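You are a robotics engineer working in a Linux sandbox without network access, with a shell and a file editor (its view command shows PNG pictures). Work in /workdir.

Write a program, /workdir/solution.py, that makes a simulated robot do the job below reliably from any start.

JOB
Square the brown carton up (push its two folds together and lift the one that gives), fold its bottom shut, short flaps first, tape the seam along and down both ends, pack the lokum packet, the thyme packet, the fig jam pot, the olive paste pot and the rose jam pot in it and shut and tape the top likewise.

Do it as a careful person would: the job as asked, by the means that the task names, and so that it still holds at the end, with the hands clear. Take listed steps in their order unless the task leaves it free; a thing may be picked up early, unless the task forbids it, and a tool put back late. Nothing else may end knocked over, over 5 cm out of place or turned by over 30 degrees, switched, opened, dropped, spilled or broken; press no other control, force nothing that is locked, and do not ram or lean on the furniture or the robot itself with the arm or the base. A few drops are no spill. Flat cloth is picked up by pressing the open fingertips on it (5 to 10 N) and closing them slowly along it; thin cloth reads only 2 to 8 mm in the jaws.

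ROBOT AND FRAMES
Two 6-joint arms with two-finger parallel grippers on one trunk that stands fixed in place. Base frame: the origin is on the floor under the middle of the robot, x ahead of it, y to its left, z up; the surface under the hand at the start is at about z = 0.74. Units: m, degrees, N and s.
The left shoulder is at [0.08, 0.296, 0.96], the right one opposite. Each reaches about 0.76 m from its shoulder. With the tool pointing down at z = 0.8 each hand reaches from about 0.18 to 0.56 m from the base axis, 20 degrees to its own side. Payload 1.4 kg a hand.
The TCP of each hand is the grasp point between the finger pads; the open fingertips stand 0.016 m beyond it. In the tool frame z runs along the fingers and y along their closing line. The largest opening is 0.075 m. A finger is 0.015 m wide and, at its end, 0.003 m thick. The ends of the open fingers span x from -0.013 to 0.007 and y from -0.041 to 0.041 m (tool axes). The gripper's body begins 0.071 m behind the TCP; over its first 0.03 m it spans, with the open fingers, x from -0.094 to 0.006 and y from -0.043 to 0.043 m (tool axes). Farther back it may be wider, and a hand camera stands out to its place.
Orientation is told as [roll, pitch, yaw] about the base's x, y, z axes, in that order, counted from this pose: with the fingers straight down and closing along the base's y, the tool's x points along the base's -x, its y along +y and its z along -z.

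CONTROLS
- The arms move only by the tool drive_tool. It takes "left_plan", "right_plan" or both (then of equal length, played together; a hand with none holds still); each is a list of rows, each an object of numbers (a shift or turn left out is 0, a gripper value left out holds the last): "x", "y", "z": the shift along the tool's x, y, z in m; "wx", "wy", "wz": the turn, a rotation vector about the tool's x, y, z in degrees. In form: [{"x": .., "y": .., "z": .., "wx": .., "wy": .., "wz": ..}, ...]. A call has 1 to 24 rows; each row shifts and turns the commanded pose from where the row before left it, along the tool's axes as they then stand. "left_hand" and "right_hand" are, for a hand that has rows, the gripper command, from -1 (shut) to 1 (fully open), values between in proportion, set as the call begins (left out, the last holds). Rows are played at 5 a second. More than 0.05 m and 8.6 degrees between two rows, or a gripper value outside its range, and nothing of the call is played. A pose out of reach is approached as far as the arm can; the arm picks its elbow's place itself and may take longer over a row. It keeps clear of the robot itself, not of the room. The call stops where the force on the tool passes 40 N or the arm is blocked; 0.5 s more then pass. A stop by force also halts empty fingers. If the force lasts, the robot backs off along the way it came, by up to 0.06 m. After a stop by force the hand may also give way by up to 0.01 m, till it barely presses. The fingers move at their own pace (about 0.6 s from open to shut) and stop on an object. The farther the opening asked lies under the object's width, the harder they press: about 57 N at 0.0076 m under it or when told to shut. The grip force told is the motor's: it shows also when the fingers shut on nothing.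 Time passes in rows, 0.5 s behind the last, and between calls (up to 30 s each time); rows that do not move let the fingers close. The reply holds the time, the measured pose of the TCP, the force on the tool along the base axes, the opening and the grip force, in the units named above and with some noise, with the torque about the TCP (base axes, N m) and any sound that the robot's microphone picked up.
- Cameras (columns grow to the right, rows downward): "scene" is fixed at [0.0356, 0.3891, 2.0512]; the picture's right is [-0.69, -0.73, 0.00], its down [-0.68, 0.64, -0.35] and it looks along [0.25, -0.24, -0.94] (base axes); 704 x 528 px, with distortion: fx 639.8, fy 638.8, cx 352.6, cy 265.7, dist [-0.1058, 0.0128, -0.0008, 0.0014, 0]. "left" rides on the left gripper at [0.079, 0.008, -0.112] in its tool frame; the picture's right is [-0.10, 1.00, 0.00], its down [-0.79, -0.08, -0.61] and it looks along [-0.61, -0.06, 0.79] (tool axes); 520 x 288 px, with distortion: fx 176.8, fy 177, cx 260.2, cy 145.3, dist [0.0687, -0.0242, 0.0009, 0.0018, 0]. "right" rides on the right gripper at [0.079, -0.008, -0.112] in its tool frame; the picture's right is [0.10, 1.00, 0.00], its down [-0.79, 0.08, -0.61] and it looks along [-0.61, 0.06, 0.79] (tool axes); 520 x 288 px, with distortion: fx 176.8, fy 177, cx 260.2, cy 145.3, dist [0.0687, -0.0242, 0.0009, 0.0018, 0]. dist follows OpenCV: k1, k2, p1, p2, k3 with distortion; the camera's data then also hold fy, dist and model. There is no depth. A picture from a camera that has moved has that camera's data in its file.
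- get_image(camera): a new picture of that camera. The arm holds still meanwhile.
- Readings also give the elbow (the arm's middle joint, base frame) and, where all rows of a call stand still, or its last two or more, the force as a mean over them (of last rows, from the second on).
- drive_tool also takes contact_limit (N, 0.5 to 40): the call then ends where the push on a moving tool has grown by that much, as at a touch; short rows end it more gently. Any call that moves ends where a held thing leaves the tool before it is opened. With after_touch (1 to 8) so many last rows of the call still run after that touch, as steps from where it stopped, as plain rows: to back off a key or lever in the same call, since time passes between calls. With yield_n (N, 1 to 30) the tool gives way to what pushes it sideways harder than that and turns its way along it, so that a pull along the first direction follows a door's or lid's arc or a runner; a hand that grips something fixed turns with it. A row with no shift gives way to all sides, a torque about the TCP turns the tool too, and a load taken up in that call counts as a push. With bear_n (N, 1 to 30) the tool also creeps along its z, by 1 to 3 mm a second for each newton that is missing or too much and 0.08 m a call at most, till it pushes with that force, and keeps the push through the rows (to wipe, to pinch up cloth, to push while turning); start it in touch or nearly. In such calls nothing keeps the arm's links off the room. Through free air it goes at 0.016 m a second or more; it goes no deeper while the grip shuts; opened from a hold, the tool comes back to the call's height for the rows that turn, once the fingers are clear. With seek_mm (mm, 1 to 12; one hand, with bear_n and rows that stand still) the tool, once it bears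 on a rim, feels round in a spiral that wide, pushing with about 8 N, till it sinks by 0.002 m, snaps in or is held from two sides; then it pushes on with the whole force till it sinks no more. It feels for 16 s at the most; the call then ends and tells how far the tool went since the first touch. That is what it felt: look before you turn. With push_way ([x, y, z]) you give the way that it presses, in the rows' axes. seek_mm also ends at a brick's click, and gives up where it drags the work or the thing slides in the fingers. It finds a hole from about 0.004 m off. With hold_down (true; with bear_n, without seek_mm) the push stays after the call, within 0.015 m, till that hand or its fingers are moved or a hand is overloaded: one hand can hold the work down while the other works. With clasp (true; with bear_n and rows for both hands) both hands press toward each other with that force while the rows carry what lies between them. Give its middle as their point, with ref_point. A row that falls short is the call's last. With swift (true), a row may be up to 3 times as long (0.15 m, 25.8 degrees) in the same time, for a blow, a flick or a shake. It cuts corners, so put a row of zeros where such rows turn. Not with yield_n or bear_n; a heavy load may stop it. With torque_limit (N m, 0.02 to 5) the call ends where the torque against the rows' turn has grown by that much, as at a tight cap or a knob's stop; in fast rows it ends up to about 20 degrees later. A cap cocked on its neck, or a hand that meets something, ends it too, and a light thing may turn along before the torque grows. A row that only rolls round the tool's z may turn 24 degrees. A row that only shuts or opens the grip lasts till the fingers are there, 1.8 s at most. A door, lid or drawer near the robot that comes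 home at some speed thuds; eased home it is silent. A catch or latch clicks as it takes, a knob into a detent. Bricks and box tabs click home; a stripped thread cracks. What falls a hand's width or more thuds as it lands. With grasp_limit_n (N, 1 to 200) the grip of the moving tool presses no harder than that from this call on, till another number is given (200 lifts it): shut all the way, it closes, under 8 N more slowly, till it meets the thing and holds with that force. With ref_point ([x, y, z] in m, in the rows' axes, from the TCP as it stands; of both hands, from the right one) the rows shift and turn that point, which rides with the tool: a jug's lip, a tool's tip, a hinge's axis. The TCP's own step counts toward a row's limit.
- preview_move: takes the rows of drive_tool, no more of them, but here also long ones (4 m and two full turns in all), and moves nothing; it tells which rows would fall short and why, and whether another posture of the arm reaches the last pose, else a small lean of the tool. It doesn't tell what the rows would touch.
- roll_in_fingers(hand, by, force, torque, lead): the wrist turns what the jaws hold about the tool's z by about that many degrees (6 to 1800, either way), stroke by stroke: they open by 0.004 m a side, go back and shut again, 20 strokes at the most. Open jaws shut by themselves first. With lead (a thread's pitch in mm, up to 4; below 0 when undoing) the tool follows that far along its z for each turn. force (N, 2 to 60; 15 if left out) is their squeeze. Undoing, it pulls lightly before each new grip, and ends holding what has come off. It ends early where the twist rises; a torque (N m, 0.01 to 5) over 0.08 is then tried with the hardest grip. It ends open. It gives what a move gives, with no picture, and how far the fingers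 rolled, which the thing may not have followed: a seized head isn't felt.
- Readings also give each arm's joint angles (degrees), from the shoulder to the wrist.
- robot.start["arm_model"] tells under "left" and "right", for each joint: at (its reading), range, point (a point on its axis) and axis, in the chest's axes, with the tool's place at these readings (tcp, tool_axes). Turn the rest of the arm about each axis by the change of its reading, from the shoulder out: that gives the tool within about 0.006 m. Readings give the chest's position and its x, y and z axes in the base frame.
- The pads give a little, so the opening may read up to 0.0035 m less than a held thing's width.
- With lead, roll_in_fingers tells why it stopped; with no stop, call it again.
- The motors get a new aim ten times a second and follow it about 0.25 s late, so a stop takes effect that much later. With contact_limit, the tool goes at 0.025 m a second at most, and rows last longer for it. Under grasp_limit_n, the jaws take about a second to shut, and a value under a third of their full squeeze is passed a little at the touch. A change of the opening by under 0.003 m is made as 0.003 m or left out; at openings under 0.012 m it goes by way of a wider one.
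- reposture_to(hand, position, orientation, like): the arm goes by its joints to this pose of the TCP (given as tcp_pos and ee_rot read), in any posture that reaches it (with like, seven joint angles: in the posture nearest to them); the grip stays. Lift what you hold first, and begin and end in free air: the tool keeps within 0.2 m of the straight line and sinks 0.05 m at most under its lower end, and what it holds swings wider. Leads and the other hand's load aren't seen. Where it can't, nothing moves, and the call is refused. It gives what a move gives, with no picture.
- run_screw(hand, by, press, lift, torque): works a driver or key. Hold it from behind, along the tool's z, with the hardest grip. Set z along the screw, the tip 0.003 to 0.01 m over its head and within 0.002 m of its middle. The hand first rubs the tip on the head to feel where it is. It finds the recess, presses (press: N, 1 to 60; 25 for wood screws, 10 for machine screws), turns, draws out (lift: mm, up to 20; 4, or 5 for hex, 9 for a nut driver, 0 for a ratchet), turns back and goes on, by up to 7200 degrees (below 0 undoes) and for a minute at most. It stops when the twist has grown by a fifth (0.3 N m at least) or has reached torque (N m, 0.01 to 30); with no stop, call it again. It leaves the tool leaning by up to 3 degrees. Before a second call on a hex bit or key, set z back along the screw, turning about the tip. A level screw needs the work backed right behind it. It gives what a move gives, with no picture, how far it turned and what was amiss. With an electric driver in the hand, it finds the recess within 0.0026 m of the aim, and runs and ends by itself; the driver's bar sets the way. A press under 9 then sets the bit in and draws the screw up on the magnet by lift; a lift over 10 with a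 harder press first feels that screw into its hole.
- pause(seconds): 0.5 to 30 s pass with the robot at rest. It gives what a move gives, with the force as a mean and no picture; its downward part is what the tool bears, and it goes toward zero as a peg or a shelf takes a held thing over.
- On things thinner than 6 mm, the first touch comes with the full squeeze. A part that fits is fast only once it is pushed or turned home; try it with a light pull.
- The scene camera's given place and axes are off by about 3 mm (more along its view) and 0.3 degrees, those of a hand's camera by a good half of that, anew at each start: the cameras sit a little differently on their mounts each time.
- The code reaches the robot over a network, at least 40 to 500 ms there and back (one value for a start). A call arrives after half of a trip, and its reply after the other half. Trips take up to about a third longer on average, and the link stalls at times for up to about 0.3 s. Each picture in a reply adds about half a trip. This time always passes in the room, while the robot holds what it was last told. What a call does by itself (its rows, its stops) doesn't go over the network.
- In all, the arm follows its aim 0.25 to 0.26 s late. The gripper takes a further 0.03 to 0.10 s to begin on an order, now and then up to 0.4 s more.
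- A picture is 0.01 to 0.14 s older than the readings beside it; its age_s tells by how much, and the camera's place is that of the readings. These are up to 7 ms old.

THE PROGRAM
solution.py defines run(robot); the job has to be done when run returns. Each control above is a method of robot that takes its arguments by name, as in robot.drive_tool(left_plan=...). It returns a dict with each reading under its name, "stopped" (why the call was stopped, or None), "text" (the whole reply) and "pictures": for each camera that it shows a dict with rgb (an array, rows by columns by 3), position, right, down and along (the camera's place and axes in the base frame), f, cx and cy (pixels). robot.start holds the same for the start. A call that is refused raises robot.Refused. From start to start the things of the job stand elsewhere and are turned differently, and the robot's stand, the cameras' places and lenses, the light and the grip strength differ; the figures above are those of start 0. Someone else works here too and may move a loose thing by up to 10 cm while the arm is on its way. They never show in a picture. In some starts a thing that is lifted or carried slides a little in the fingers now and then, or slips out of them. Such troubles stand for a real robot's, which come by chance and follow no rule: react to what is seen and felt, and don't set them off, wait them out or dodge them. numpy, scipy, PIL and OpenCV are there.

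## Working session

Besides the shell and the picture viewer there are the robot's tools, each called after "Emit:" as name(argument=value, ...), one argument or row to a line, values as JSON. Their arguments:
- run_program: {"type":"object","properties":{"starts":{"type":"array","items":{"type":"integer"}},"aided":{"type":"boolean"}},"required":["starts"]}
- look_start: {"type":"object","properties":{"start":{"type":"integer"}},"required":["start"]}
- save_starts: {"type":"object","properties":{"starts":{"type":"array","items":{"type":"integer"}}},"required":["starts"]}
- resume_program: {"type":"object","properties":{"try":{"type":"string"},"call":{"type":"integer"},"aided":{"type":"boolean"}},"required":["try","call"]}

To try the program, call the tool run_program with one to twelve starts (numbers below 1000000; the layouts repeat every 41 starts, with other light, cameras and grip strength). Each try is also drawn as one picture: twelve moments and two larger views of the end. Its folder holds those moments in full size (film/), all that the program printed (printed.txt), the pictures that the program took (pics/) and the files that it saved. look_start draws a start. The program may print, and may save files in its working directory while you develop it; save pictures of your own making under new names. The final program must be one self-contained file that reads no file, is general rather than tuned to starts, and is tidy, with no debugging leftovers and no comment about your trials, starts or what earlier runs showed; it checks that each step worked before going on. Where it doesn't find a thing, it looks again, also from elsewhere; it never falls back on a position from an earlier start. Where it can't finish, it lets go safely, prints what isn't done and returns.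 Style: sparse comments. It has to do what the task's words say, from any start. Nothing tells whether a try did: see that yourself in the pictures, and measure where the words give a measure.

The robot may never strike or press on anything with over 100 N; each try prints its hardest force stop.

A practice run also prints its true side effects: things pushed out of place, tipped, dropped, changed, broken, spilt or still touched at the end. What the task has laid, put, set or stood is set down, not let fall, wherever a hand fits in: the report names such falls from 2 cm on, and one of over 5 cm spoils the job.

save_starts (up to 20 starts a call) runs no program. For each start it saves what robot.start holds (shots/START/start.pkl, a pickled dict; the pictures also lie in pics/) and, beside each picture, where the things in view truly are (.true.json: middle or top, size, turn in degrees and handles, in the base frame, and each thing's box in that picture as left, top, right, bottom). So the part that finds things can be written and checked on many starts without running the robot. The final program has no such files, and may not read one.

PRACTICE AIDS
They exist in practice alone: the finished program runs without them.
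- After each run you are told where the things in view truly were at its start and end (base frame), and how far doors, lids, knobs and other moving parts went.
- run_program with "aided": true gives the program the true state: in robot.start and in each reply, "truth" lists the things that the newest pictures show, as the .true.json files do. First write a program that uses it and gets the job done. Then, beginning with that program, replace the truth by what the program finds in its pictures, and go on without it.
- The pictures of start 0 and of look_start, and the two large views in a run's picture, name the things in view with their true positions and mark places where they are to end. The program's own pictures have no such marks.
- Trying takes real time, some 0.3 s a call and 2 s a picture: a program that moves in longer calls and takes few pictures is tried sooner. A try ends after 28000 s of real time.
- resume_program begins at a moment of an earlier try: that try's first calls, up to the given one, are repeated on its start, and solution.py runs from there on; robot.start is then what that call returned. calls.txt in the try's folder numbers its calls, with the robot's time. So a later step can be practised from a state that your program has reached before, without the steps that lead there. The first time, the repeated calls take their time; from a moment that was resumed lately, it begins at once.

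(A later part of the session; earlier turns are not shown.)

```bash
cd /workdir && ls && wc -l *.py && cat solution.py
```

```text
__pycache__
base.py
build.py
cal
carton.py
carton_old.py
core.py
dev.py
devjob.py
dry.py
ed.py
eyes.py
fitflat.py
harness.py
job.py
kin.py
lab.py
layouts.pkl
lg.sh
lq.sh
old
pics
plan.py
pn.py
poseerr.pkl
pv.py
room.py
runs
shots
sight.py
solution.py
start0
steps.py
stub.py
t
t.py
table.py
truecam.py
v
work.py
   140 base.py
    13 build.py
    59 carton.py
    31 carton_old.py
   400 core.py
    41 dev.py
   154 devjob.py
    77 dry.py
     4 ed.py
   133 eyes.py
    63 fitflat.py
    65 harness.py
   481 job.py
    26 kin.py
   121 lab.py
   100 plan.py
    17 pn.py
    20 pv.py
   222 room.py
   312 sight.py
     4 solution.py
   756 steps.py
     3 stub.py
    27 t.py
   292 table.py
    25 truecam.py
   301 work.py
  3887 total
import sys; sys.path.insert(0,'/workdir')
from devjob import *
Dev.drops=('thy','lok','fig','ros','oli')
def run(robot): play(robot,7)
```

```bash
cd /workdir && cat sight.py
```

```text
from plan import *

# ---------------------------------------------------------------- pictures

CORNERS = np.array([[a, b, c] for a in (-1, 1) for b in (-1, 1) for c in (-1, 1)], float)


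def tones(rgb):
    """Brightness, redness and yellowness."""
    r, g, b = np.moveaxis(np.log(rgb + np.float32(3)), -1, 0)
    return np.stack([(r + g + b) / 3, r - b, g - (r + b) / 2], -1)


def over(x, level, soft):
    return np.clip(0.5 + (x - level) / (2 * soft), 0, 1)


def under(x, level, soft):
    return 1 - over(x, level, soft)


def card_colour(light, red, yellow):
    doubt = np.maximum(over(red, 0.4, 0.1), under(light, -1.1, 0.2))
    return 0.5 * doubt + (1 - doubt) * over(red, -0.2, 0.06) * over(yellow, 0.035, 0.025) * under(yellow, 0.22, 0.04)


# Each takes brightness, redness and yellowness, counted from those of the table.
COLOURS = {
    'card': card_colour,
    'wood': lambda light, red, yellow: over(red, -0.3, 0.06) * under(red, 0.22, 0.06) * under(abs(yellow), 0.04, 0.02),
    'pale': lambda light, red, yellow: over(light, 0.3, 0.15) * under(red, -0.2, 0.06) * under(abs(yellow - 0.04), 0.08, 0.03),
    'white': lambda light, red, yellow: over(light, 0.66, 0.12) * under(red, -0.35, 0.05) * under(abs(yellow - 0.015), 0.04, 0.02),
    'purple': lambda light, red, yellow: under(yellow, -0.22, 0.12) * under(red, -0.25, 0.15),
    'yellow': lambda light, red, yellow: over(yellow - 0.3 * red, 0.15, 0.04) * over(red, 0.1, 0.2),
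    'green': lambda light, red, yellow: over(yellow, 0.17, 0.08) * under(red - yellow, -0.5, 0.1),
    'amber': lambda light, red, yellow: over(yellow, 0.11, 0.04) * under(yellow - 0.3 * red, 0.15, 0.03) * over(red, 0.02, 0.1),
    'warm': lambda light, red, yellow: over(red, 0.19, 0.08),
    'pink': lambda light, red, yellow: under(yellow, -0.14, 0.06) * over(red, -0.3, 0.1),
    'fig': lambda light, red, yellow: over(red, 0.19, 0.08) * under(yellow, 0.09, 0.03),
    'olive': lambda light, red, yellow: over(yellow, 0.17, 0.06) * under(red - yellow, -0.15, 0.06),
    'red': lambda light, red, yellow: under(yellow, -0.18, 0.1) * over(red, 0.1, 0.15),
}
LABELLED = ('purple', 'yellow', 'green')


def lookup(image, uv, outside=0):
    flat = np.float32(uv).reshape(-1, uv.shape[-2], 2)
    out = cv2.remap(image, flat, None, cv2.INTER_LINEAR, borderValue=[outside] * 4)
    return out.reshape(uv.shape[:-1] + image.shape[2:])


class View:
    """A picture with its camera's true pose; `free` is 0 where the robot hides the room."""

    def __init__(self, camera, picture, pose, balls, wood):
        self.camera, self.pose, self.rgb, self.wood = camera, pose, picture['rgb'], wood
        self.f = V(picture['f'], picture.get('fy', picture['f']))
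        self.centre = V(picture['cx'], picture['cy'])
        self.lens = np.array(picture.get('dist', np.zeros(5)), float)
        self.matrix = np.array([[self.f[0], 0, self.centre[0]], [0, self.f[1], self.centre[1]], [0, 0, 1]])
        self.tone = tones(cv2.GaussianBlur(self.rgb.astype(np.float32), (0, 0), 0.7))
        robot = np.zeros(self.rgb.shape[:2], np.uint8)
        for ball in balls:
            ray = ball[:3] - pose.p
            if np.linalg.norm(ray) > 1.5 * ball[3] + 0.012 and ray @ pose.R[:, 2] > 0.02:
                across = axes(ray, x=V(0.36, 0.48, 0.8))[:, :2] * (1.15 * ball[3] + 0.006 + 0.012 * np.linalg.norm(ray))
                rim = self.project(ball[:3] + np.array([across @ V(cosd(a), sind(a)) for a in range(0, 360, 30)]), True)
                cv2.fillConvexPoly(robot, np.int32(rim), 1)
        grey = ndi.binary_opening(cv2.GaussianBlur(self.tone[..., 1], (0, 0), 1) < 0.3) | (self.tone[..., 0] < 2.6)
        self.free = np.float32(~ndi.binary_dilation((robot > 0) & grey, iterations=3))
        self.free[[0, 1, -2, -1]] = self.free[:, [0, 1, -2, -1]] = 0
        self.kept = {}

    def project(self, points, clamp=False):
        local = (points - self.pose.p) @ self.pose.R
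        xy = local[..., :2] / np.maximum(local[..., 2:], 1e-3)
        r2 = (xy ** 2).sum(-1, keepdims=True)
        k1, k2, p1, p2, k3 = self.lens
        near = np.minimum(r2, 3.0)
        bent = xy * (1 + near * (k1 + near * (k2 + near * k3)))
        bent = bent + (r2 < 3) * (2 * xy * (xy @ V(p2, p1))[..., None] + near * V(p2, p1))
        uv = np.clip(bent * self.f + self.centre, -4000, 4000)
        return uv if clamp else np.where(local[..., 2:] > 0.02, uv, -99)

    def rays(self, uv):
        flat = cv2.undistortPointsIter(np.float64(uv).reshape(-1, 1, 2), self.matrix, self.lens, None, None, (3, 30, 1e-9))
        local = np.column_stack([flat.reshape(-1, 2), np.ones(len(flat))])
        return local / np.linalg.norm(local, axis=1, keepdims=True)

    def vote(self, kind):
        """From -1 to 1: whether each pixel has that colour. Against a tuple of colours only wood and card count."""
        if kind not in self.kept and isinstance(kind, tuple):
            self.kept[kind] = np.max([*map(self.vote, kind), -np.maximum(self.vote('wood'), self.vote('card')).clip(0)], 0)
        elif kind not in self.kept:
            tone = self.tone - self.wood[self.camera]
            if kind in ('card', 'wood'):
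                tone[..., 2] = cv2.GaussianBlur(tone[..., 2], (0, 0), 1.2)
            vote = np.float32(COLOURS[kind](*np.moveaxis(tone, -1, 0)) * 2 - 1) * self.free
            if kind in LABELLED:
                for blob in cv2.findContours(np.uint8(vote > 0.3), cv2.RETR_EXTERNAL, cv2.CHAIN_APPROX_SIMPLE)[0]:
                    if len(blob) > 6:
                        cv2.fillConvexPoly(vote, cv2.convexHull(blob), 1)
            self.kept[kind] = vote
        return self.kept[kind]

    def slopes(self):
        if 'slopes' not in self.kept:
            grain = V(0.02, 0.025, 0.02) + V(0.3, 0.6, 0.6) * np.exp(-self.tone[..., :1])
            self.kept['slopes'] = [np.float32(cv2.Sobel(self.tone, -1, *d, scale=1 / 8) / grain) for d in ((1, 0), (0, 1))]
        return self.kept['slopes']

    def contrast(self, uv, normal, offsets):
        """How strong an edge of that normal is, at each offset from each place: 0 to 1."""
        along = normal[:, ::-1] * V(-1, 1)
        grid = (uv[:, None, None] + offsets[:, None, None] * normal[:, None, None]
                + np.linspace(-3.5, 3.5, 5)[:, None] * along[:, None, None]).reshape(len(uv), -1, 2)
        across, down = (lookup(s, grid).reshape(len(uv), -1, 5, 3).mean(2) for s in self.slopes())
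        power = ((across * normal[:, :1, None] + down * normal[:, 1:, None]) ** 2).sum(-1)
        aside = ((across * along[:, :1, None] + down * along[:, 1:, None]) ** 2).sum(-1)
        free = lookup(self.free, uv[:, None] + offsets[:, None] * normal[:, None])
        return np.sqrt(power) * free * power / (power + 3 * aside + 1e-6)


# ---------------------------------------------------------------- fitting models of boxes to edges

class Boxes:
    def __init__(self, boxes):
        boxes = list(boxes)
        self.p = np.array([pose.p for pose, _ in boxes])
        self.R = np.array([pose.R for pose, _ in boxes])
        self.half = np.array([half for _, half in boxes])

    def place(self, index, local):
        return self.p[index] + np.einsum('nij,nj->ni', self.R[index], local * self.half[index])

    def corners(self):
        return self.p[:, None] + np.einsum('bij,bcj->bci', self.R, CORNERS * self.half[:, None])

    def hide(self, eye, points):
        start = np.einsum('bi,bij->bj', eye - self.p, self.R)
        way = np.einsum('ni,bij->nbj', points - eye, self.R) + 1e-12
        reach = np.abs((self.half - 0.0003) / way)
        enter, leave = (-start / way - reach).max(2), (-start / way + reach).min(2)
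        return ((enter < leave) & (enter < 0.998) & (leave > 0)).any(1)

    def contours(self, eye, step=0.009):
        """Points on the contours: the box, the place in it and the edge's direction in it."""
        facing = np.einsum('bi,bij->bj', eye - self.p, self.R) / self.half
        found = []
        for b, half in enumerate(self.half):
            for axis in np.flatnonzero(half > step / 2):
                i, j = (axis + 1) % 3, (axis + 2) % 3
                count = int(2 * half[axis] / step)
                for s, t in ((-1, -1), (-1, 1), (1, -1), (1, 1)):
                    if (s * facing[b, i] > 1) != (t * facing[b, j] > 1):
                        part = np.zeros((count, 7))
                        part[:, [0, 1 + i, 1 + j, 4 + axis]] = b, s, t, 1
                        part[:, 1 + axis] = (2 * np.arange(count) + 1) / count - 1
                        found.append(part)
        return np.vstack(found)

    def outline(self, view):
        """The points on the contours that the view shows, with their pixels and normals there."""
        found = self.contours(view.pose.p)
        index, local = found[:, 0].astype(int), found[:, 1:4]
        points = self.place(index, local)
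        uv = view.project(points)
        along = view.project(points + 0.002 * np.einsum('nij,nj->ni', self.R[index], found[:, 4:])) - uv
        size = np.linalg.norm(along, axis=1)
        keep = (lookup(view.free, uv[None])[0] > 0.99) & (size > 0.2) & (size < 20)
        keep[keep] = ~self.hide(view.pose.p, points[keep])
        return index[keep], local[keep], uv[keep], along[keep, ::-1] * V(-1, 1) / size[keep, None]


class Drum(Boxes):
    """The cylinder in one box."""

    def contours(self, eye):
        x, y, z = (eye - self.p[0]) @ self.R[0] / self.half[0]
        rims = [[0, cosd(a), sind(a), end, -sind(a), cosd(a), 0] for a, end in product(range(0, 360, 15), (-1, 1))
                if (x * cosd(a) + y * sind(a) > 1) != (end * z > 1)]
        sides = heading((x, y)) + V(-1, 1) * np.degrees(np.arccos(1 / np.hypot(x, y))) if np.hypot(x, y) > 1 else []
        return np.array(rims + [[0, cosd(a), sind(a), t, 0, 0, 1] for a in sides for t in np.linspace(-0.7, 0.7, 5)])

    def hide(self, eye, points):
        return np.zeros(len(points), bool)


def edge_terms(view, model, blur):
    """Contour points, how each one's shift shows in the picture, how far off an edge is seen, and the trust in that."""
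    index, local, uv, normal = model.outline(view)
    if len(uv) < 5:
        return None
    pixels = max(0.8, blur * view.f[0] / np.linalg.norm(model.p.mean(0) - view.pose.p))
    offsets = np.arange(-2.5 * pixels - 1.5, 2.5 * pixels + 1.6, 0.5)
    strength = view.contrast(uv, normal, offsets)
    before, here, after = strength[:, :-2], strength[:, 1:-1], strength[:, 2:]
    peak = (here > before) & (here >= after)
    place = offsets[1:-1] + 0.25 * (before - after) / np.minimum(before + after - 2 * here, -1e-6) * peak
    weight = peak * here ** 2.5 / (here ** 2 + 1) * np.exp(-0.5 * (place / pixels) ** 2)
    total = weight.sum(1)
    trust = total / (total + 0.3)
    scale = np.sqrt(trust) / (2 * pixels)
    points = model.place(index, local)
    slope = np.column_stack([((view.project(points + 1e-4 * e) - uv) * normal).sum(1) / 1e-4 for e in np.eye(3)])
    return index, local, slope * scale[:, None], (weight * place).sum(1) / (total + 1e-9) * scale, trust


def trusts(views, model, blur):
    """For each point of the contours in sight, how surely an edge lies there."""
    return np.array([trust for view in views if (terms := edge_terms(view, model, blur)) for trust in terms[4]])


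def fit_edges(views, build, x, spread, blurs=(0.005, 0.004, 0.003, 0.002, 0.0015, 0.001, 0.001), shape=Boxes):
    """Refines the parameters x of the boxes build(x)."""
    prior, x = np.array(x, float), np.array(x, float)
    for blur in blurs:
        model = shape(build(x))
        nudged = [shape(build(x + 0.01 * step)) for step in np.diag(spread)]
        H, pull = np.eye(len(x)), (prior - x) / spread
        for index, local, slope, offset, _ in filter(None, (edge_terms(view, model, blur) for view in views)):
            points = model.place(index, local)
            J = 100 * np.column_stack([((other.place(index, local) - points) * slope).sum(1) for other in nudged])
            H, pull = H + J.T @ J, pull + J.T @ offset
        x += spread * np.linalg.solve(H, pull) * (1.4 if blur > 0.001 else 1)
    return x


# ---------------------------------------------------------------- fitting coloured shapes

def ring(centre, radius, *heights):
    a = np.arange(0, 360, 20)
    return np.vstack([np.column_stack([radius * cosd(a), radius * sind(a), 0 * a + z]) for z in heights]) + centre


def overlap(views, parts):
    """The votes inside the parts' outlines, and the pixels seen there. A part is a colour and its convex lumps."""
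    votes = seen = 0
    for view in views:
        ordered = sorted(parts, key=lambda part: -np.linalg.norm(np.mean(part[1], axis=(0, 1)) - view.pose.p))
        hulls = [(k, uv) for k, (_, lumps) in enumerate(ordered, 1) for uv in view.project(np.array(lumps)) if (uv != -99).all()]
        if not hulls:
            continue
        corners = np.vstack([uv for _, uv in hulls])
        low, high = np.int32(np.maximum(corners.min(0), 0)), np.int32(np.minimum(corners.max(0) + 2, view.free.shape[::-1]))
        if (high > low).all():
            mask, window = np.zeros((high - low)[::-1], np.uint8), np.s_[low[1]:high[1], low[0]:high[0]]
            for k, uv in hulls:
                cv2.fillConvexPoly(mask, cv2.convexHull(np.int32(16 * (uv - low))), k, shift=4)
            votes += sum(cv2.sumElems(view.vote(kind)[window] * (mask == k))[0] for k, (kind, _) in enumerate(ordered, 1))
            seen += cv2.sumElems(view.free[window] * (mask > 0))[0]
    return votes, seen


def climb(score, x, step, halvings=4):
    x, step = np.array(x, float), np.array(step, float)
    best = score(x)
    for _ in range(halvings + 1):
        for _ in range(15):
            before = best
            for move in np.vstack([np.diag(step), -np.diag(step)]):
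                while (new := score(x + move)) > best:
                    x, best = x + move, new
            if best == before:
                break
        step = step / 2
    return x, best


CELL = 0.004
GRID = np.stack(np.meshgrid(np.arange(0.05, 1.05, CELL), np.arange(-0.95, 0.85, CELL), [0.0], indexing='ij'), -1)[:, :, 0]


def chart(views, kind, height, screen=None, where=None):
    """The votes for a colour over the table, as seen at that height, and where it is asked for, past a screen of boxes."""
    points = GRID + (TABLE + height) * Z
    votes, weights = 0, 1e-4
    for view in views:
        uv, way = view.project(points), view.pose.p - points
        far = np.linalg.norm(way, axis=-1)
        weight = (np.maximum(way[..., 2], 0) / far) ** 2 * np.minimum(view.f[0] / far / 500, 1) ** 2
        if screen:
            weight[where] *= ~screen.hide(view.pose.p, points[where])
        votes, weights = votes + weight * lookup(view.vote(kind), uv), weights + weight * lookup(view.free, uv)
    return np.float32(votes / (weights + 0.01))


def search(layers, yaws, allowed=1):
    """Where flat patterns fit their charts best. A layer is a chart and a function from x, y to weights."""
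    x, y = np.meshgrid(*[np.arange(-62, 63) * CELL] * 2, indexing='ij')
    best = (-np.inf,)
    for yaw in yaws:
        total = 0
        for votes, pattern in layers:
            kernel = np.float32(pattern(x * cosd(yaw) + y * sind(yaw), y * cosd(yaw) - x * sind(yaw)))
            total = total + cv2.filter2D(votes, -1, kernel / np.abs(kernel).sum(), borderType=cv2.BORDER_CONSTANT)
        total = np.where(allowed, total / len(layers), -2)
        cell = np.unravel_index(total.argmax(), total.shape)
        best = max(best, (total[cell], *GRID[cell][:2], yaw))
    return V(*best[1:]), best[0]


def patch(x, y, half_x, half_y, rim=0.0):
    """1 inside a rectangle, and as much in all below 0 on a rim round it."""
    inside = (abs(x) < half_x) & (abs(y) < half_y)
    around = (abs(x) < half_x + rim) & (abs(y) < half_y + rim) & ~inside
    return inside / inside.sum() - around / max(around.sum(), 1)


def spot(x, y, radius, rim):
    inside, around = np.hypot(x, y) < radius, abs(np.hypot(x, y) - radius - rim / 2) < rim / 2
    return inside / inside.sum() - around / around.sum()
```

```bash
cd /workdir && cat eyes.py room.py
```

```text
from sight import *

# ---------------------------------------------------------------- the cameras, and finding the arms' errors

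SCENE_SPREAD = V(0.3, 0.3, 0.3, 0.003, 0.003, 0.004)


def given_pose(picture):
    R = np.column_stack([picture['right'], picture['down'], picture['along']])
    return Pose(picture['position'], Rotation.from_matrix(R).as_matrix())


class Eyes:
    def __init__(self, rig):
        self.rig = rig
        pictures = rig.robot.start['pictures']
        self.mounts = {hand: arm.said.inv() @ given_pose(pictures[hand]) for hand, arm in rig.arms.items()}
        self.scene, self.scene_errors = given_pose(pictures['scene']), np.zeros(6)
        self.wood = {camera: V(4.1, 0.55, -0.02) for camera in pictures}

    def mount(self, hand):
        errors = self.rig.arms[hand].errors
        return self.mounts[hand] @ Pose(errors[14:], turn(errors[11:14]))

    def place(self, camera, joints):
        if camera == 'scene':
            return self.scene @ Pose(self.scene_errors[3:], turn(self.scene_errors[:3]))
        arm = self.rig.arms[camera]
        return arm.forward(joints + arm.errors[:6]) @ self.mount(camera)

    def view(self, camera, picture=None):
        picture = picture or self.rig.robot.get_image(camera=camera)['pictures'][camera]
        arms = self.rig.arms
        joints = None if camera == 'scene' else arms[camera].joints - arms[camera].errors[:6]
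        balls = np.vstack([arm_balls(arm, arm.joints, hand_balls(arm.width)) for arm in arms.values()])
        view = View(camera, picture, self.place(camera, joints), balls, self.wood)
        view.joints = joints
        return view

    def learn_wood(self, views):
        points = GRID[70:150:2, 100:350:2] + TABLE * Z
        for camera in self.wood:
            tone = np.vstack([lookup(view.tone, view.project(points)).reshape(-1, 3) for view in views if view.camera == camera])
            tone = tone[(abs(tone[:, 1] - 0.55) < 0.17) & (abs(tone[:, 2] + 0.02) < 0.06) & (tone[:, 0] > 3.3)]
            for width in (0.04, 0.03):
                if len(tone) > 50:
                    self.wood[camera] = np.median(tone[abs(tone[:, 2] - self.wood[camera][2]) < width], axis=0)
        for view in views:
            view.kept.clear()

    def set_errors(self, x, views):
        self.rig.left.calibrate(x[:17])
        self.rig.right.calibrate(x[17:34])
        self.scene_errors = x[34:40]
        for view in views:
            view.pose = self.place(view.camera, view.joints)

    def calibrate(self, views, matches, widths, flat=None):
        """Makes the views agree on the room's features and, if given, on the flat carton's edges."""
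        spread = np.r_[ARM_SPREAD, ARM_SPREAD, SCENE_SPREAD, 0.02, 0.02, 5]
        x = np.r_[self.rig.left.errors, self.rig.right.errors, self.scene_errors, np.zeros(3)]
        first, second, rays_a, rays_b = matches
        for width in widths:
            poses, moves = [view.pose for view in views], np.zeros((len(views), 6, len(x)))
            for k, step in enumerate(np.diag(spread)[:40]):
                self.set_errors(x + 0.01 * step, views)
                for n, (view, pose) in enumerate(zip(views, poses)):
                    spin = view.pose.R @ pose.R.T
                    moves[n, :, k] = 100 * np.r_[spin[2, 1], spin[0, 2], spin[1, 0], view.pose.p - pose.p]
            self.set_errors(x, views)
            R, p = np.array([pose.R for pose in poses]), np.array([pose.p for pose in poses])
            a, b = np.einsum('nij,nj->ni', R[first], rays_a), np.einsum('nij,nj->ni', R[second], rays_b)
            t = p[second] - p[first]
            ta, tb, ab = np.cross(t, a), np.cross(t, b), np.cross(a, b)
            size = np.sqrt((ta ** 2 + tb ** 2).sum(1, keepdims=True)) + 1e-9
            miss = (ab * t).sum(1, keepdims=True) / size
            shift = ab - miss / size * (np.cross(a, ta) + np.cross(b, tb))
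            on_a = np.hstack([np.cross(a, -tb - miss / size * np.cross(ta, t)), -shift]) / size
            on_b = np.hstack([np.cross(b, ta - miss / size * np.cross(tb, t)), shift]) / size
            weight = (np.linalg.norm(t, axis=1, keepdims=True) > 0.03) / (1 + (miss / width) ** 2) / max(0.008, width)
            J = [weight * (np.einsum('ni,nik->nk', on_a, moves[first]) + np.einsum('ni,nik->nk', on_b, moves[second]))]
            want = [-(weight * miss)[:, 0]]
            if flat is not None:
                model = Boxes(flat_carton(flat + x[40:]).plates())
                for n, view in enumerate(views):
                    if terms := edge_terms(view, model, width / 3):
                        points, slope = model.place(*terms[:2]), terms[2]
                        rows = -np.hstack([np.cross(points - view.pose.p, slope), slope]) @ moves[n]
                        spin = np.radians(np.cross(points - model.p.mean(0), slope)[:, 2])
                        rows[:, 40:] = np.column_stack([slope[:, :2], spin]) * spread[40:]
                        J, want = J + [rows], want + [terms[3]]
            J, want = np.vstack(J), np.concatenate(want)
            x = x + spread * np.linalg.solve(J.T @ J + np.eye(len(x)), J.T @ want - x / spread)
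            self.set_errors(x, views)
        return np.mean(np.abs(miss) < 0.006)


def match_features(views):
    sift = cv2.SIFT_create(contrastThreshold=0.015, enable_precise_upscale=True)
    found, matches = [], []
    for view in views:
        keys, marks = sift.detectAndCompute(cv2.cvtColor(view.rgb, cv2.COLOR_RGB2GRAY), np.uint8(view.free))
        found.append((view.rays([key.pt for key in keys]), np.sqrt(marks / marks.sum(1, keepdims=True))) if len(keys) > 9 else None)
    for i, j in zip(*np.triu_indices(len(views), 1)):
        if found[i] and found[j]:
            likeness = found[i][1] @ found[j][1].T
            best, top = likeness.argmax(1), np.partition(likeness, -2, axis=1)[:, -2:]
            sure = np.flatnonzero((likeness.argmax(0)[best] == np.arange(len(best))) & (1 - top[:, 1] < 0.55 * (1 - top[:, 0])))
            if len(sure) >= 6:
                matches += [(i, j, found[i][0][k], found[j][0][best[k]]) for k in sure]
    return [np.array(column) for column in zip(*matches)]


def flat_carton(x):
    return Carton('lying', [*x, 2, 0, 0, 0, 0])


def find_flat(views):
    """x, y and yaw of the flat carton, or None."""
    x, score = search([(chart(views, 'card', 0.008), lambda u, v: patch(u, v, 0.12, 0.17, 0.02))], range(0, 180, 5))
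    if score < 0.3:
        return None
    x = climb(lambda x: overlap(views, [('card', [on_table(*x) @ (CORNERS * V(0.12, 0.17, 0.004) + 0.004 * Z)])])[0], x, (0.004, 0.004, 2), 2)[0]

    def slots(x):
        lines = on_table(*x) @ np.array([[[s * u, v + 0.03, 0.01] for s in (-1, 1) for u in np.linspace(0.06, 0.11, 8)]
                                        for v in np.linspace(-0.012, 0.012, 17)])
        depth = [np.nanmean(np.where(lookup(view.free, uv) > 0.99, lookup(view.tone, uv)[..., 0], np.nan), axis=1)
                 for view in views for uv in [view.project(lines)] if (lookup(view.free, uv) > 0.99).mean(1).min() > 0.3]
        return sum(np.median(light) - light.min() for light in depth)

    x = max(x, x - V(0, 0, 180), key=slots)
    return fit_edges(views, lambda x: flat_carton(x).plates(), x, V(0.01, 0.01, 3))[0]
from eyes import *

# ---------------------------------------------------------------- the things on the table

TRAY = V(0.135, 0.075, 0.008)
# Colour, half sizes, and whether it is round.
GOODS = {
    'lokum packet': ('purple', V(0.04, 0.023, 0.015), False),
    'thyme packet': ('yellow', V(0.035, 0.022, 0.017), False),
    'fig jam pot': ('amber', V(0.023, 0.023, 0.0215), True),
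    'olive paste pot': ('green', V(0.023, 0.023, 0.0215), True),
    'rose jam pot': ('white', V(0.023, 0.023, 0.0215), True),
}
# The colour of a pot's body, by that of its lid.
FILLINGS = {'amber': 'fig', 'green': 'olive', 'white': 'pink'}
UPRIGHT = (0, 0)
# Half the length, half the width, and the height.
BULK = {'tray': V(0.135, 0.075, 0.012), 'tape gun': V(0.154, 0.065, 0.058),
        **{name: half * V(0.88, 0.88, 2) + 0.004 * Z if is_round else half * V(1, 1, 2) + 0.004 * Z for name, (_, half, is_round) in GOODS.items()}}


def find_front(views):
    """The table's front edge."""
    votes = chart(views, 'wood', 0)[:, abs(GRID[0, :, 1] + 0.3) < 0.35]
    return GRID[np.cumsum(np.percentile(votes, 70, axis=1))[:80].argmin(), 0, 0]


def leaflet_face(x):
    return [(on_table(*x) @ Pose(R=ry(-61)) @ Pose((0.152, 0, 0)), V(0.152, 0.212, 0.001))]


def leaflet_boxes(x):
    return [(leaflet_face(x)[0][0], V(0.156, 0.216, 0.005)), (on_table(*x) @ Pose((0.13, 0, 0)), V(0.08, 0.216, 0.09))]


def find_leaflet(views, front):
    def foot(u, v):
        return patch(u - 0.012, v, 0.012, 0.21) - 0.5 * patch(u + 0.012, v, 0.012, 0.21) - 0.5 * patch(u - 0.004, abs(v) - 0.23, 0.008, 0.016)

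    x, score = search([(chart(views, 'pale', 0), foot)], range(-36, 37, 4), abs(GRID[..., 0] - front - 0.42) < 0.2)
    x = climb(lambda x: overlap(views, [('pale', Boxes(leaflet_face(x)).corners())])[0], x, (0.004, 0.008, 2), 1)[0]
    return fit_edges(views, leaflet_face, x, V(0.01, 0.02, 3))[0] if score > 0.3 else None


def gun_parts(pose):
    return [('pink', [pose @ (CORNERS * V(0.064, 0.011, 0.015) + V(-0.086, -0.023, 0))]),
            ('pink', [pose @ ring(V(0.037, 0.003, 0), 0.036, 0.025)])]


def lying_gun(x):
    return on_table(*x) + 0.029 * Z


def find_gun(views, allowed):
    red, warm = chart(views, 'red', 0.045), chart(views, 'warm', 0.05)
    x, score = search([(red, lambda u, v: patch(u + 0.086, v + 0.023, 0.06, 0.011, 0.012) + 0.5 * spot(u - 0.037, v - 0.003, 0.036, 0.016)),
                       (warm, lambda u, v: spot(u - 0.037, v - 0.003, 0.053, 0.016))], range(-180, 180, 6), allowed)
    if score < 0.25:
        return None
    starts = [x + rz(x[2]) @ V(along, 0, 0) for along in (0, 0.045, -0.045, 0.09, -0.09)]
    return max((climb(lambda x: overlap(views, gun_parts(lying_gun(x)))[0], start, (0.004, 0.004, 2)) for start in starts), key=lambda fit: fit[1])[0]


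def good_part(name, pose):
    colour, half, is_round = GOODS[name]
    return [(colour, [pose @ (ring(V(0, 0, 0), half[0], half[2] - 0.01, half[2]) if is_round else CORNERS * half)])]


def good_pose(name, x, lie=UPRIGHT):
    """A good at a place, tipped forward by its lie's first angle after being spun by the second."""
    R = ry(lie[0]) @ rz(lie[1])
    return on_table(*x) @ Pose((0.003 + abs(R[2]) @ GOODS[name][1]) * Z, R)


def find_good(views, name, allowed):
    colour, half, is_round = GOODS[name]
    votes = chart(views, colour, 0.002 + 2 * half[2] if is_round else 1.5 * half[2])
    x, score = search([(votes, lambda u, v: spot(u, v, half[0], 0.012) if is_round else patch(u, v, *half[:2] + 0.004, 0.016))],
                      [0] if is_round else range(0, 180, 15), allowed)
    if score < 0.2:
        return None
    fits = [climb(lambda x: overlap(views, good_part(name, good_pose(name, x)))[0], x + V(0, 0, yaw), (0.004, 0.004, 8 * (not is_round)), 3)
            for yaw in ([0] if is_round else (0, 45, 90, 135))]
    return max(fits, key=lambda fit: fit[1])[0]


def fit_fallen(views, name, lie, x):
    """The place of a good that lies that way, how well it fits there, and how sure that is."""
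    def colours(x):
        pose = good_pose(name, x, lie)
        body = [((FILLINGS[colour],), [pose @ ring(V(0, 0, 0), half[0] - 0.001, -half[2], half[2] - 0.01)])] if is_round else []
        return overlap(views, [((colour,), good_part(name, pose)[0][1]), *body])

    def box(x):
        return [(good_pose(name, x, lie), half - V(0.0007, 0.0007, 0) * is_round)]

    colour, half, is_round = GOODS[name]
    shape, turns = Drum if is_round else Boxes, lie[0] == 90 or not is_round
    x = climb(lambda x: colours(x)[0], x, (0.006, 0.006, 12 * turns), 2)[0]
    x = fit_edges(views, box, x, V(0.005, 0.005, 10 * turns + 1e-3), (0.003, 0.002, 0.0015, 0.0015), shape)
    (votes, seen), edges = colours(x), trusts(views, shape(box(x)), 0.0015)
    return x, votes + seen * (edges - 0.5).sum() / (len(edges) + 5), (votes / (seen + 50), edges.mean())


def find_lie(views, name, x):
    """How a fallen good lies, with the fit for that."""
    if GOODS[name][2]:
        guesses = [(UPRIGHT, 0), ((180, 0), 0), *product([(90, 0)], range(0, 360, 45))]
    else:
        guesses = product((UPRIGHT, (90, 0), (90, 90)), (0, 45, 90, 135))
    return max(((lie, *fit_fallen(views, name, lie, V(*x[:2], yaw))) for lie, yaw in guesses), key=lambda fit: fit[2])


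def spot_fallen(views, name, allowed, screen):
    colour = GOODS[name][0]
    votes = chart(views, (colour, FILLINGS.get(colour, colour)), 0.025, screen, ndi.binary_dilation(allowed, iterations=10))
    return search([(votes, lambda u, v: spot(u, v, 0.02, 0.03) + patch(u, v, 0.016, 0.016))], [0], allowed)[0]


def near(point, radius):
    return np.linalg.norm(GRID[..., :2] - point[:2], axis=-1) < radius


def find_tray(views, allowed):
    def plate(x):
        return [(on_table(*x) + 0.011 * Z, V(*TRAY[:2], 0.001))]

    def worth(x):
        model = Boxes(plate(x))
        return 150 * (trusts(views, model, 0.001) - 0.5).sum() - overlap(views, [('wood', model.corners())])[0]

    x, score = search([(-chart(views, 'wood', 0.01), lambda u, v: patch(u, v, *TRAY[:2], 0.02))], range(0, 180, 4), allowed)
    if score < 0.4:
        return None
    starts = [x + rz(x[2]) @ V(u, v, 0) for u, v in ((0, 0), (0.018, 0), (-0.018, 0), (0, 0.012), (0, -0.012))]
    return max((fit_edges(views, plate, start, V(0.01, 0.01, 4))[0] for start in starts), key=worth)


def find_thing(views, name, allowed):
    return find_good(views, name, allowed) if name in GOODS else (find_tray if name == 'tray' else find_gun)(views, allowed)


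def refine(views, carton, blurs=(0.005, 0.004, 0.003, 0.002, 0.0015, 0.001)):
    spread = V(0.008, 0.008, 4, 3, *[6 if carton.stance in ('open', 'sealed') and abs(angle - 90) > 3 else 1e-3 for angle in carton.state[4:]])
    return Carton(carton.stance, fit_edges(views, lambda x: Carton(carton.stance, x).plates(), carton.state, spread, blurs)[0])


def silhouette(views, carton, grown=0):
    return V(*overlap(views, [('card', Boxes((pose, half + grown) for pose, half in carton.plates()).corners())]))


def likeness(views, carton, wall=None):
    """How well the carton explains the views, in pixels; with a wall, only its flap's edges count."""
    model, total = Boxes(carton.plates()), silhouette(views, carton)[0]
    for index, local, _, _, trust in filter(None, (edge_terms(view, model, 0.0015) for view in views)):
        counts = (index == 3 * WALLS.index(wall) + 1) & (local[:, 2] > -0.7) if wall else 0.5
        total += 80 * ((trust - 0.55) * counts).sum()
    return total


def fit_flaps(views, carton, walls):
    """Tries these flaps at all angles, on the carton as each view by itself shows it."""
    own = [refine([view], carton, (0.002, 0.0015, 0.001)) for view in views]
    for wall in walls:
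        def worth(angle):
            return sum(likeness([view], one.but(**{wall: angle}), wall) for view, one in zip(views, own)) - 2 * abs(angle - carton.flaps[wall])

        angle = max(range(-6, 91, 4) if wall in ('front', 'back') else range(-48, 109, 4), key=worth)
        carton, own = carton.but(**{wall: angle}), [one.but(**{wall: angle}) for one in own]
    return refine(views, carton, (0.002, 0.0015, 0.001))


def fit_place(views, carton, loose):
    def outline(x):
        return 3 * np.linalg.norm((x - carton.state[:4]) * V(1000, 1000, 2, 2)) - silhouette(views, carton.but(x[:3], x[3]))[0]

    def from_start(x):
        simplex = x + np.vstack([0 * x, np.diag((0.02, 0.02, 8, -12 * ('angle' in loose)))])
        x = minimize(outline, x, method='Nelder-Mead', options={'initial_simplex': simplex, 'maxfev': 90, 'fatol': 15, 'xatol': 2}).x
        return refine(views, carton.but(x[:3], x[3]))

    found = [refine(views, carton), from_start(carton.state[:4])]
    if np.linalg.norm((found[1].place - carton.place) / V(0.012, 0.012, 5)) > 1:
        starts = [carton.state[:4] + V(x, y, yaw, 0) for x, y, yaw in product(*[np.linspace(-0.1, 0.1, 9)] * 2, (0, -20, 20))]
        found += map(from_start, sorted(starts, key=outline)[:4])
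    return max(found, key=partial(likeness, views))


def find_carton(views, guesses, loose=()):
    """The guess that the views bear out best, fitted to them, or None. The angles named as loose may be far off."""
    fits = []
    for guess in guesses:
        walls = [wall for wall in WALLS if wall in loose and guess.stance in ('open', 'sealed')]
        for start in (guess, guess.but(**dict.fromkeys(walls, 0)))[:1 + bool(walls)]:
            found = fit_place(views, start, loose)
            found = fit_flaps(views, found, walls) if walls else found
            fits.append((likeness(views, found) - 2 * abs(found.state - guess.state)[4:].sum(), found))
    found = max(fits, key=lambda fit: fit[0])[1]
    edges = trusts(views, Boxes(found.plates()), 0.0015)
    return found if len(edges) > 60 and edges.mean() > 0.47 and silhouette(views, found)[0] > 0 else None


def tape_patches(carton, part):
    """Where the tape belongs on the top or on an end wall: frames with x across the tape and z out of the card."""
    if part == 'top':
        return [carton.frame @ Pose((0, y, carton.rim + CARD)) for y in (-0.07, 0, 0.07)]
    return [carton.hinge(part) @ Pose((-CARD, 0, -0.022), axes(-X, x=Y))]


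def tape_contrast(view, patch):
    """How much a strip as wide as the tape stands out from the card beside it, or -1 if it is not seen."""
    xs = np.arange(-0.056, 0.057, 0.004)
    uv = view.project(patch @ np.array([[[x, y, 0] for x in xs] for y in np.linspace(-0.011, 0.011, 7)]))
    tone, free = lookup(view.tone, uv).mean(0) * V(0.5, 1, 1), lookup(view.free, uv).mean(0) > 0.8
    best = -1
    if unit(view.pose.p - patch.p) @ patch.R[:, 2] > 0.25:
        for shift in np.arange(-0.016, 0.017, 0.004):
            strip, sides = abs(xs - shift) < 0.018, [abs(xs - shift - side) < 0.006 for side in (-0.034, 0.034)]
            steps = [np.linalg.norm(np.median(tone[strip], 0) - tone[side].mean(0)) for side in sides if free[side].all()]
            if steps and free[strip].all():
                best = max(best, min(steps))
    return best
```

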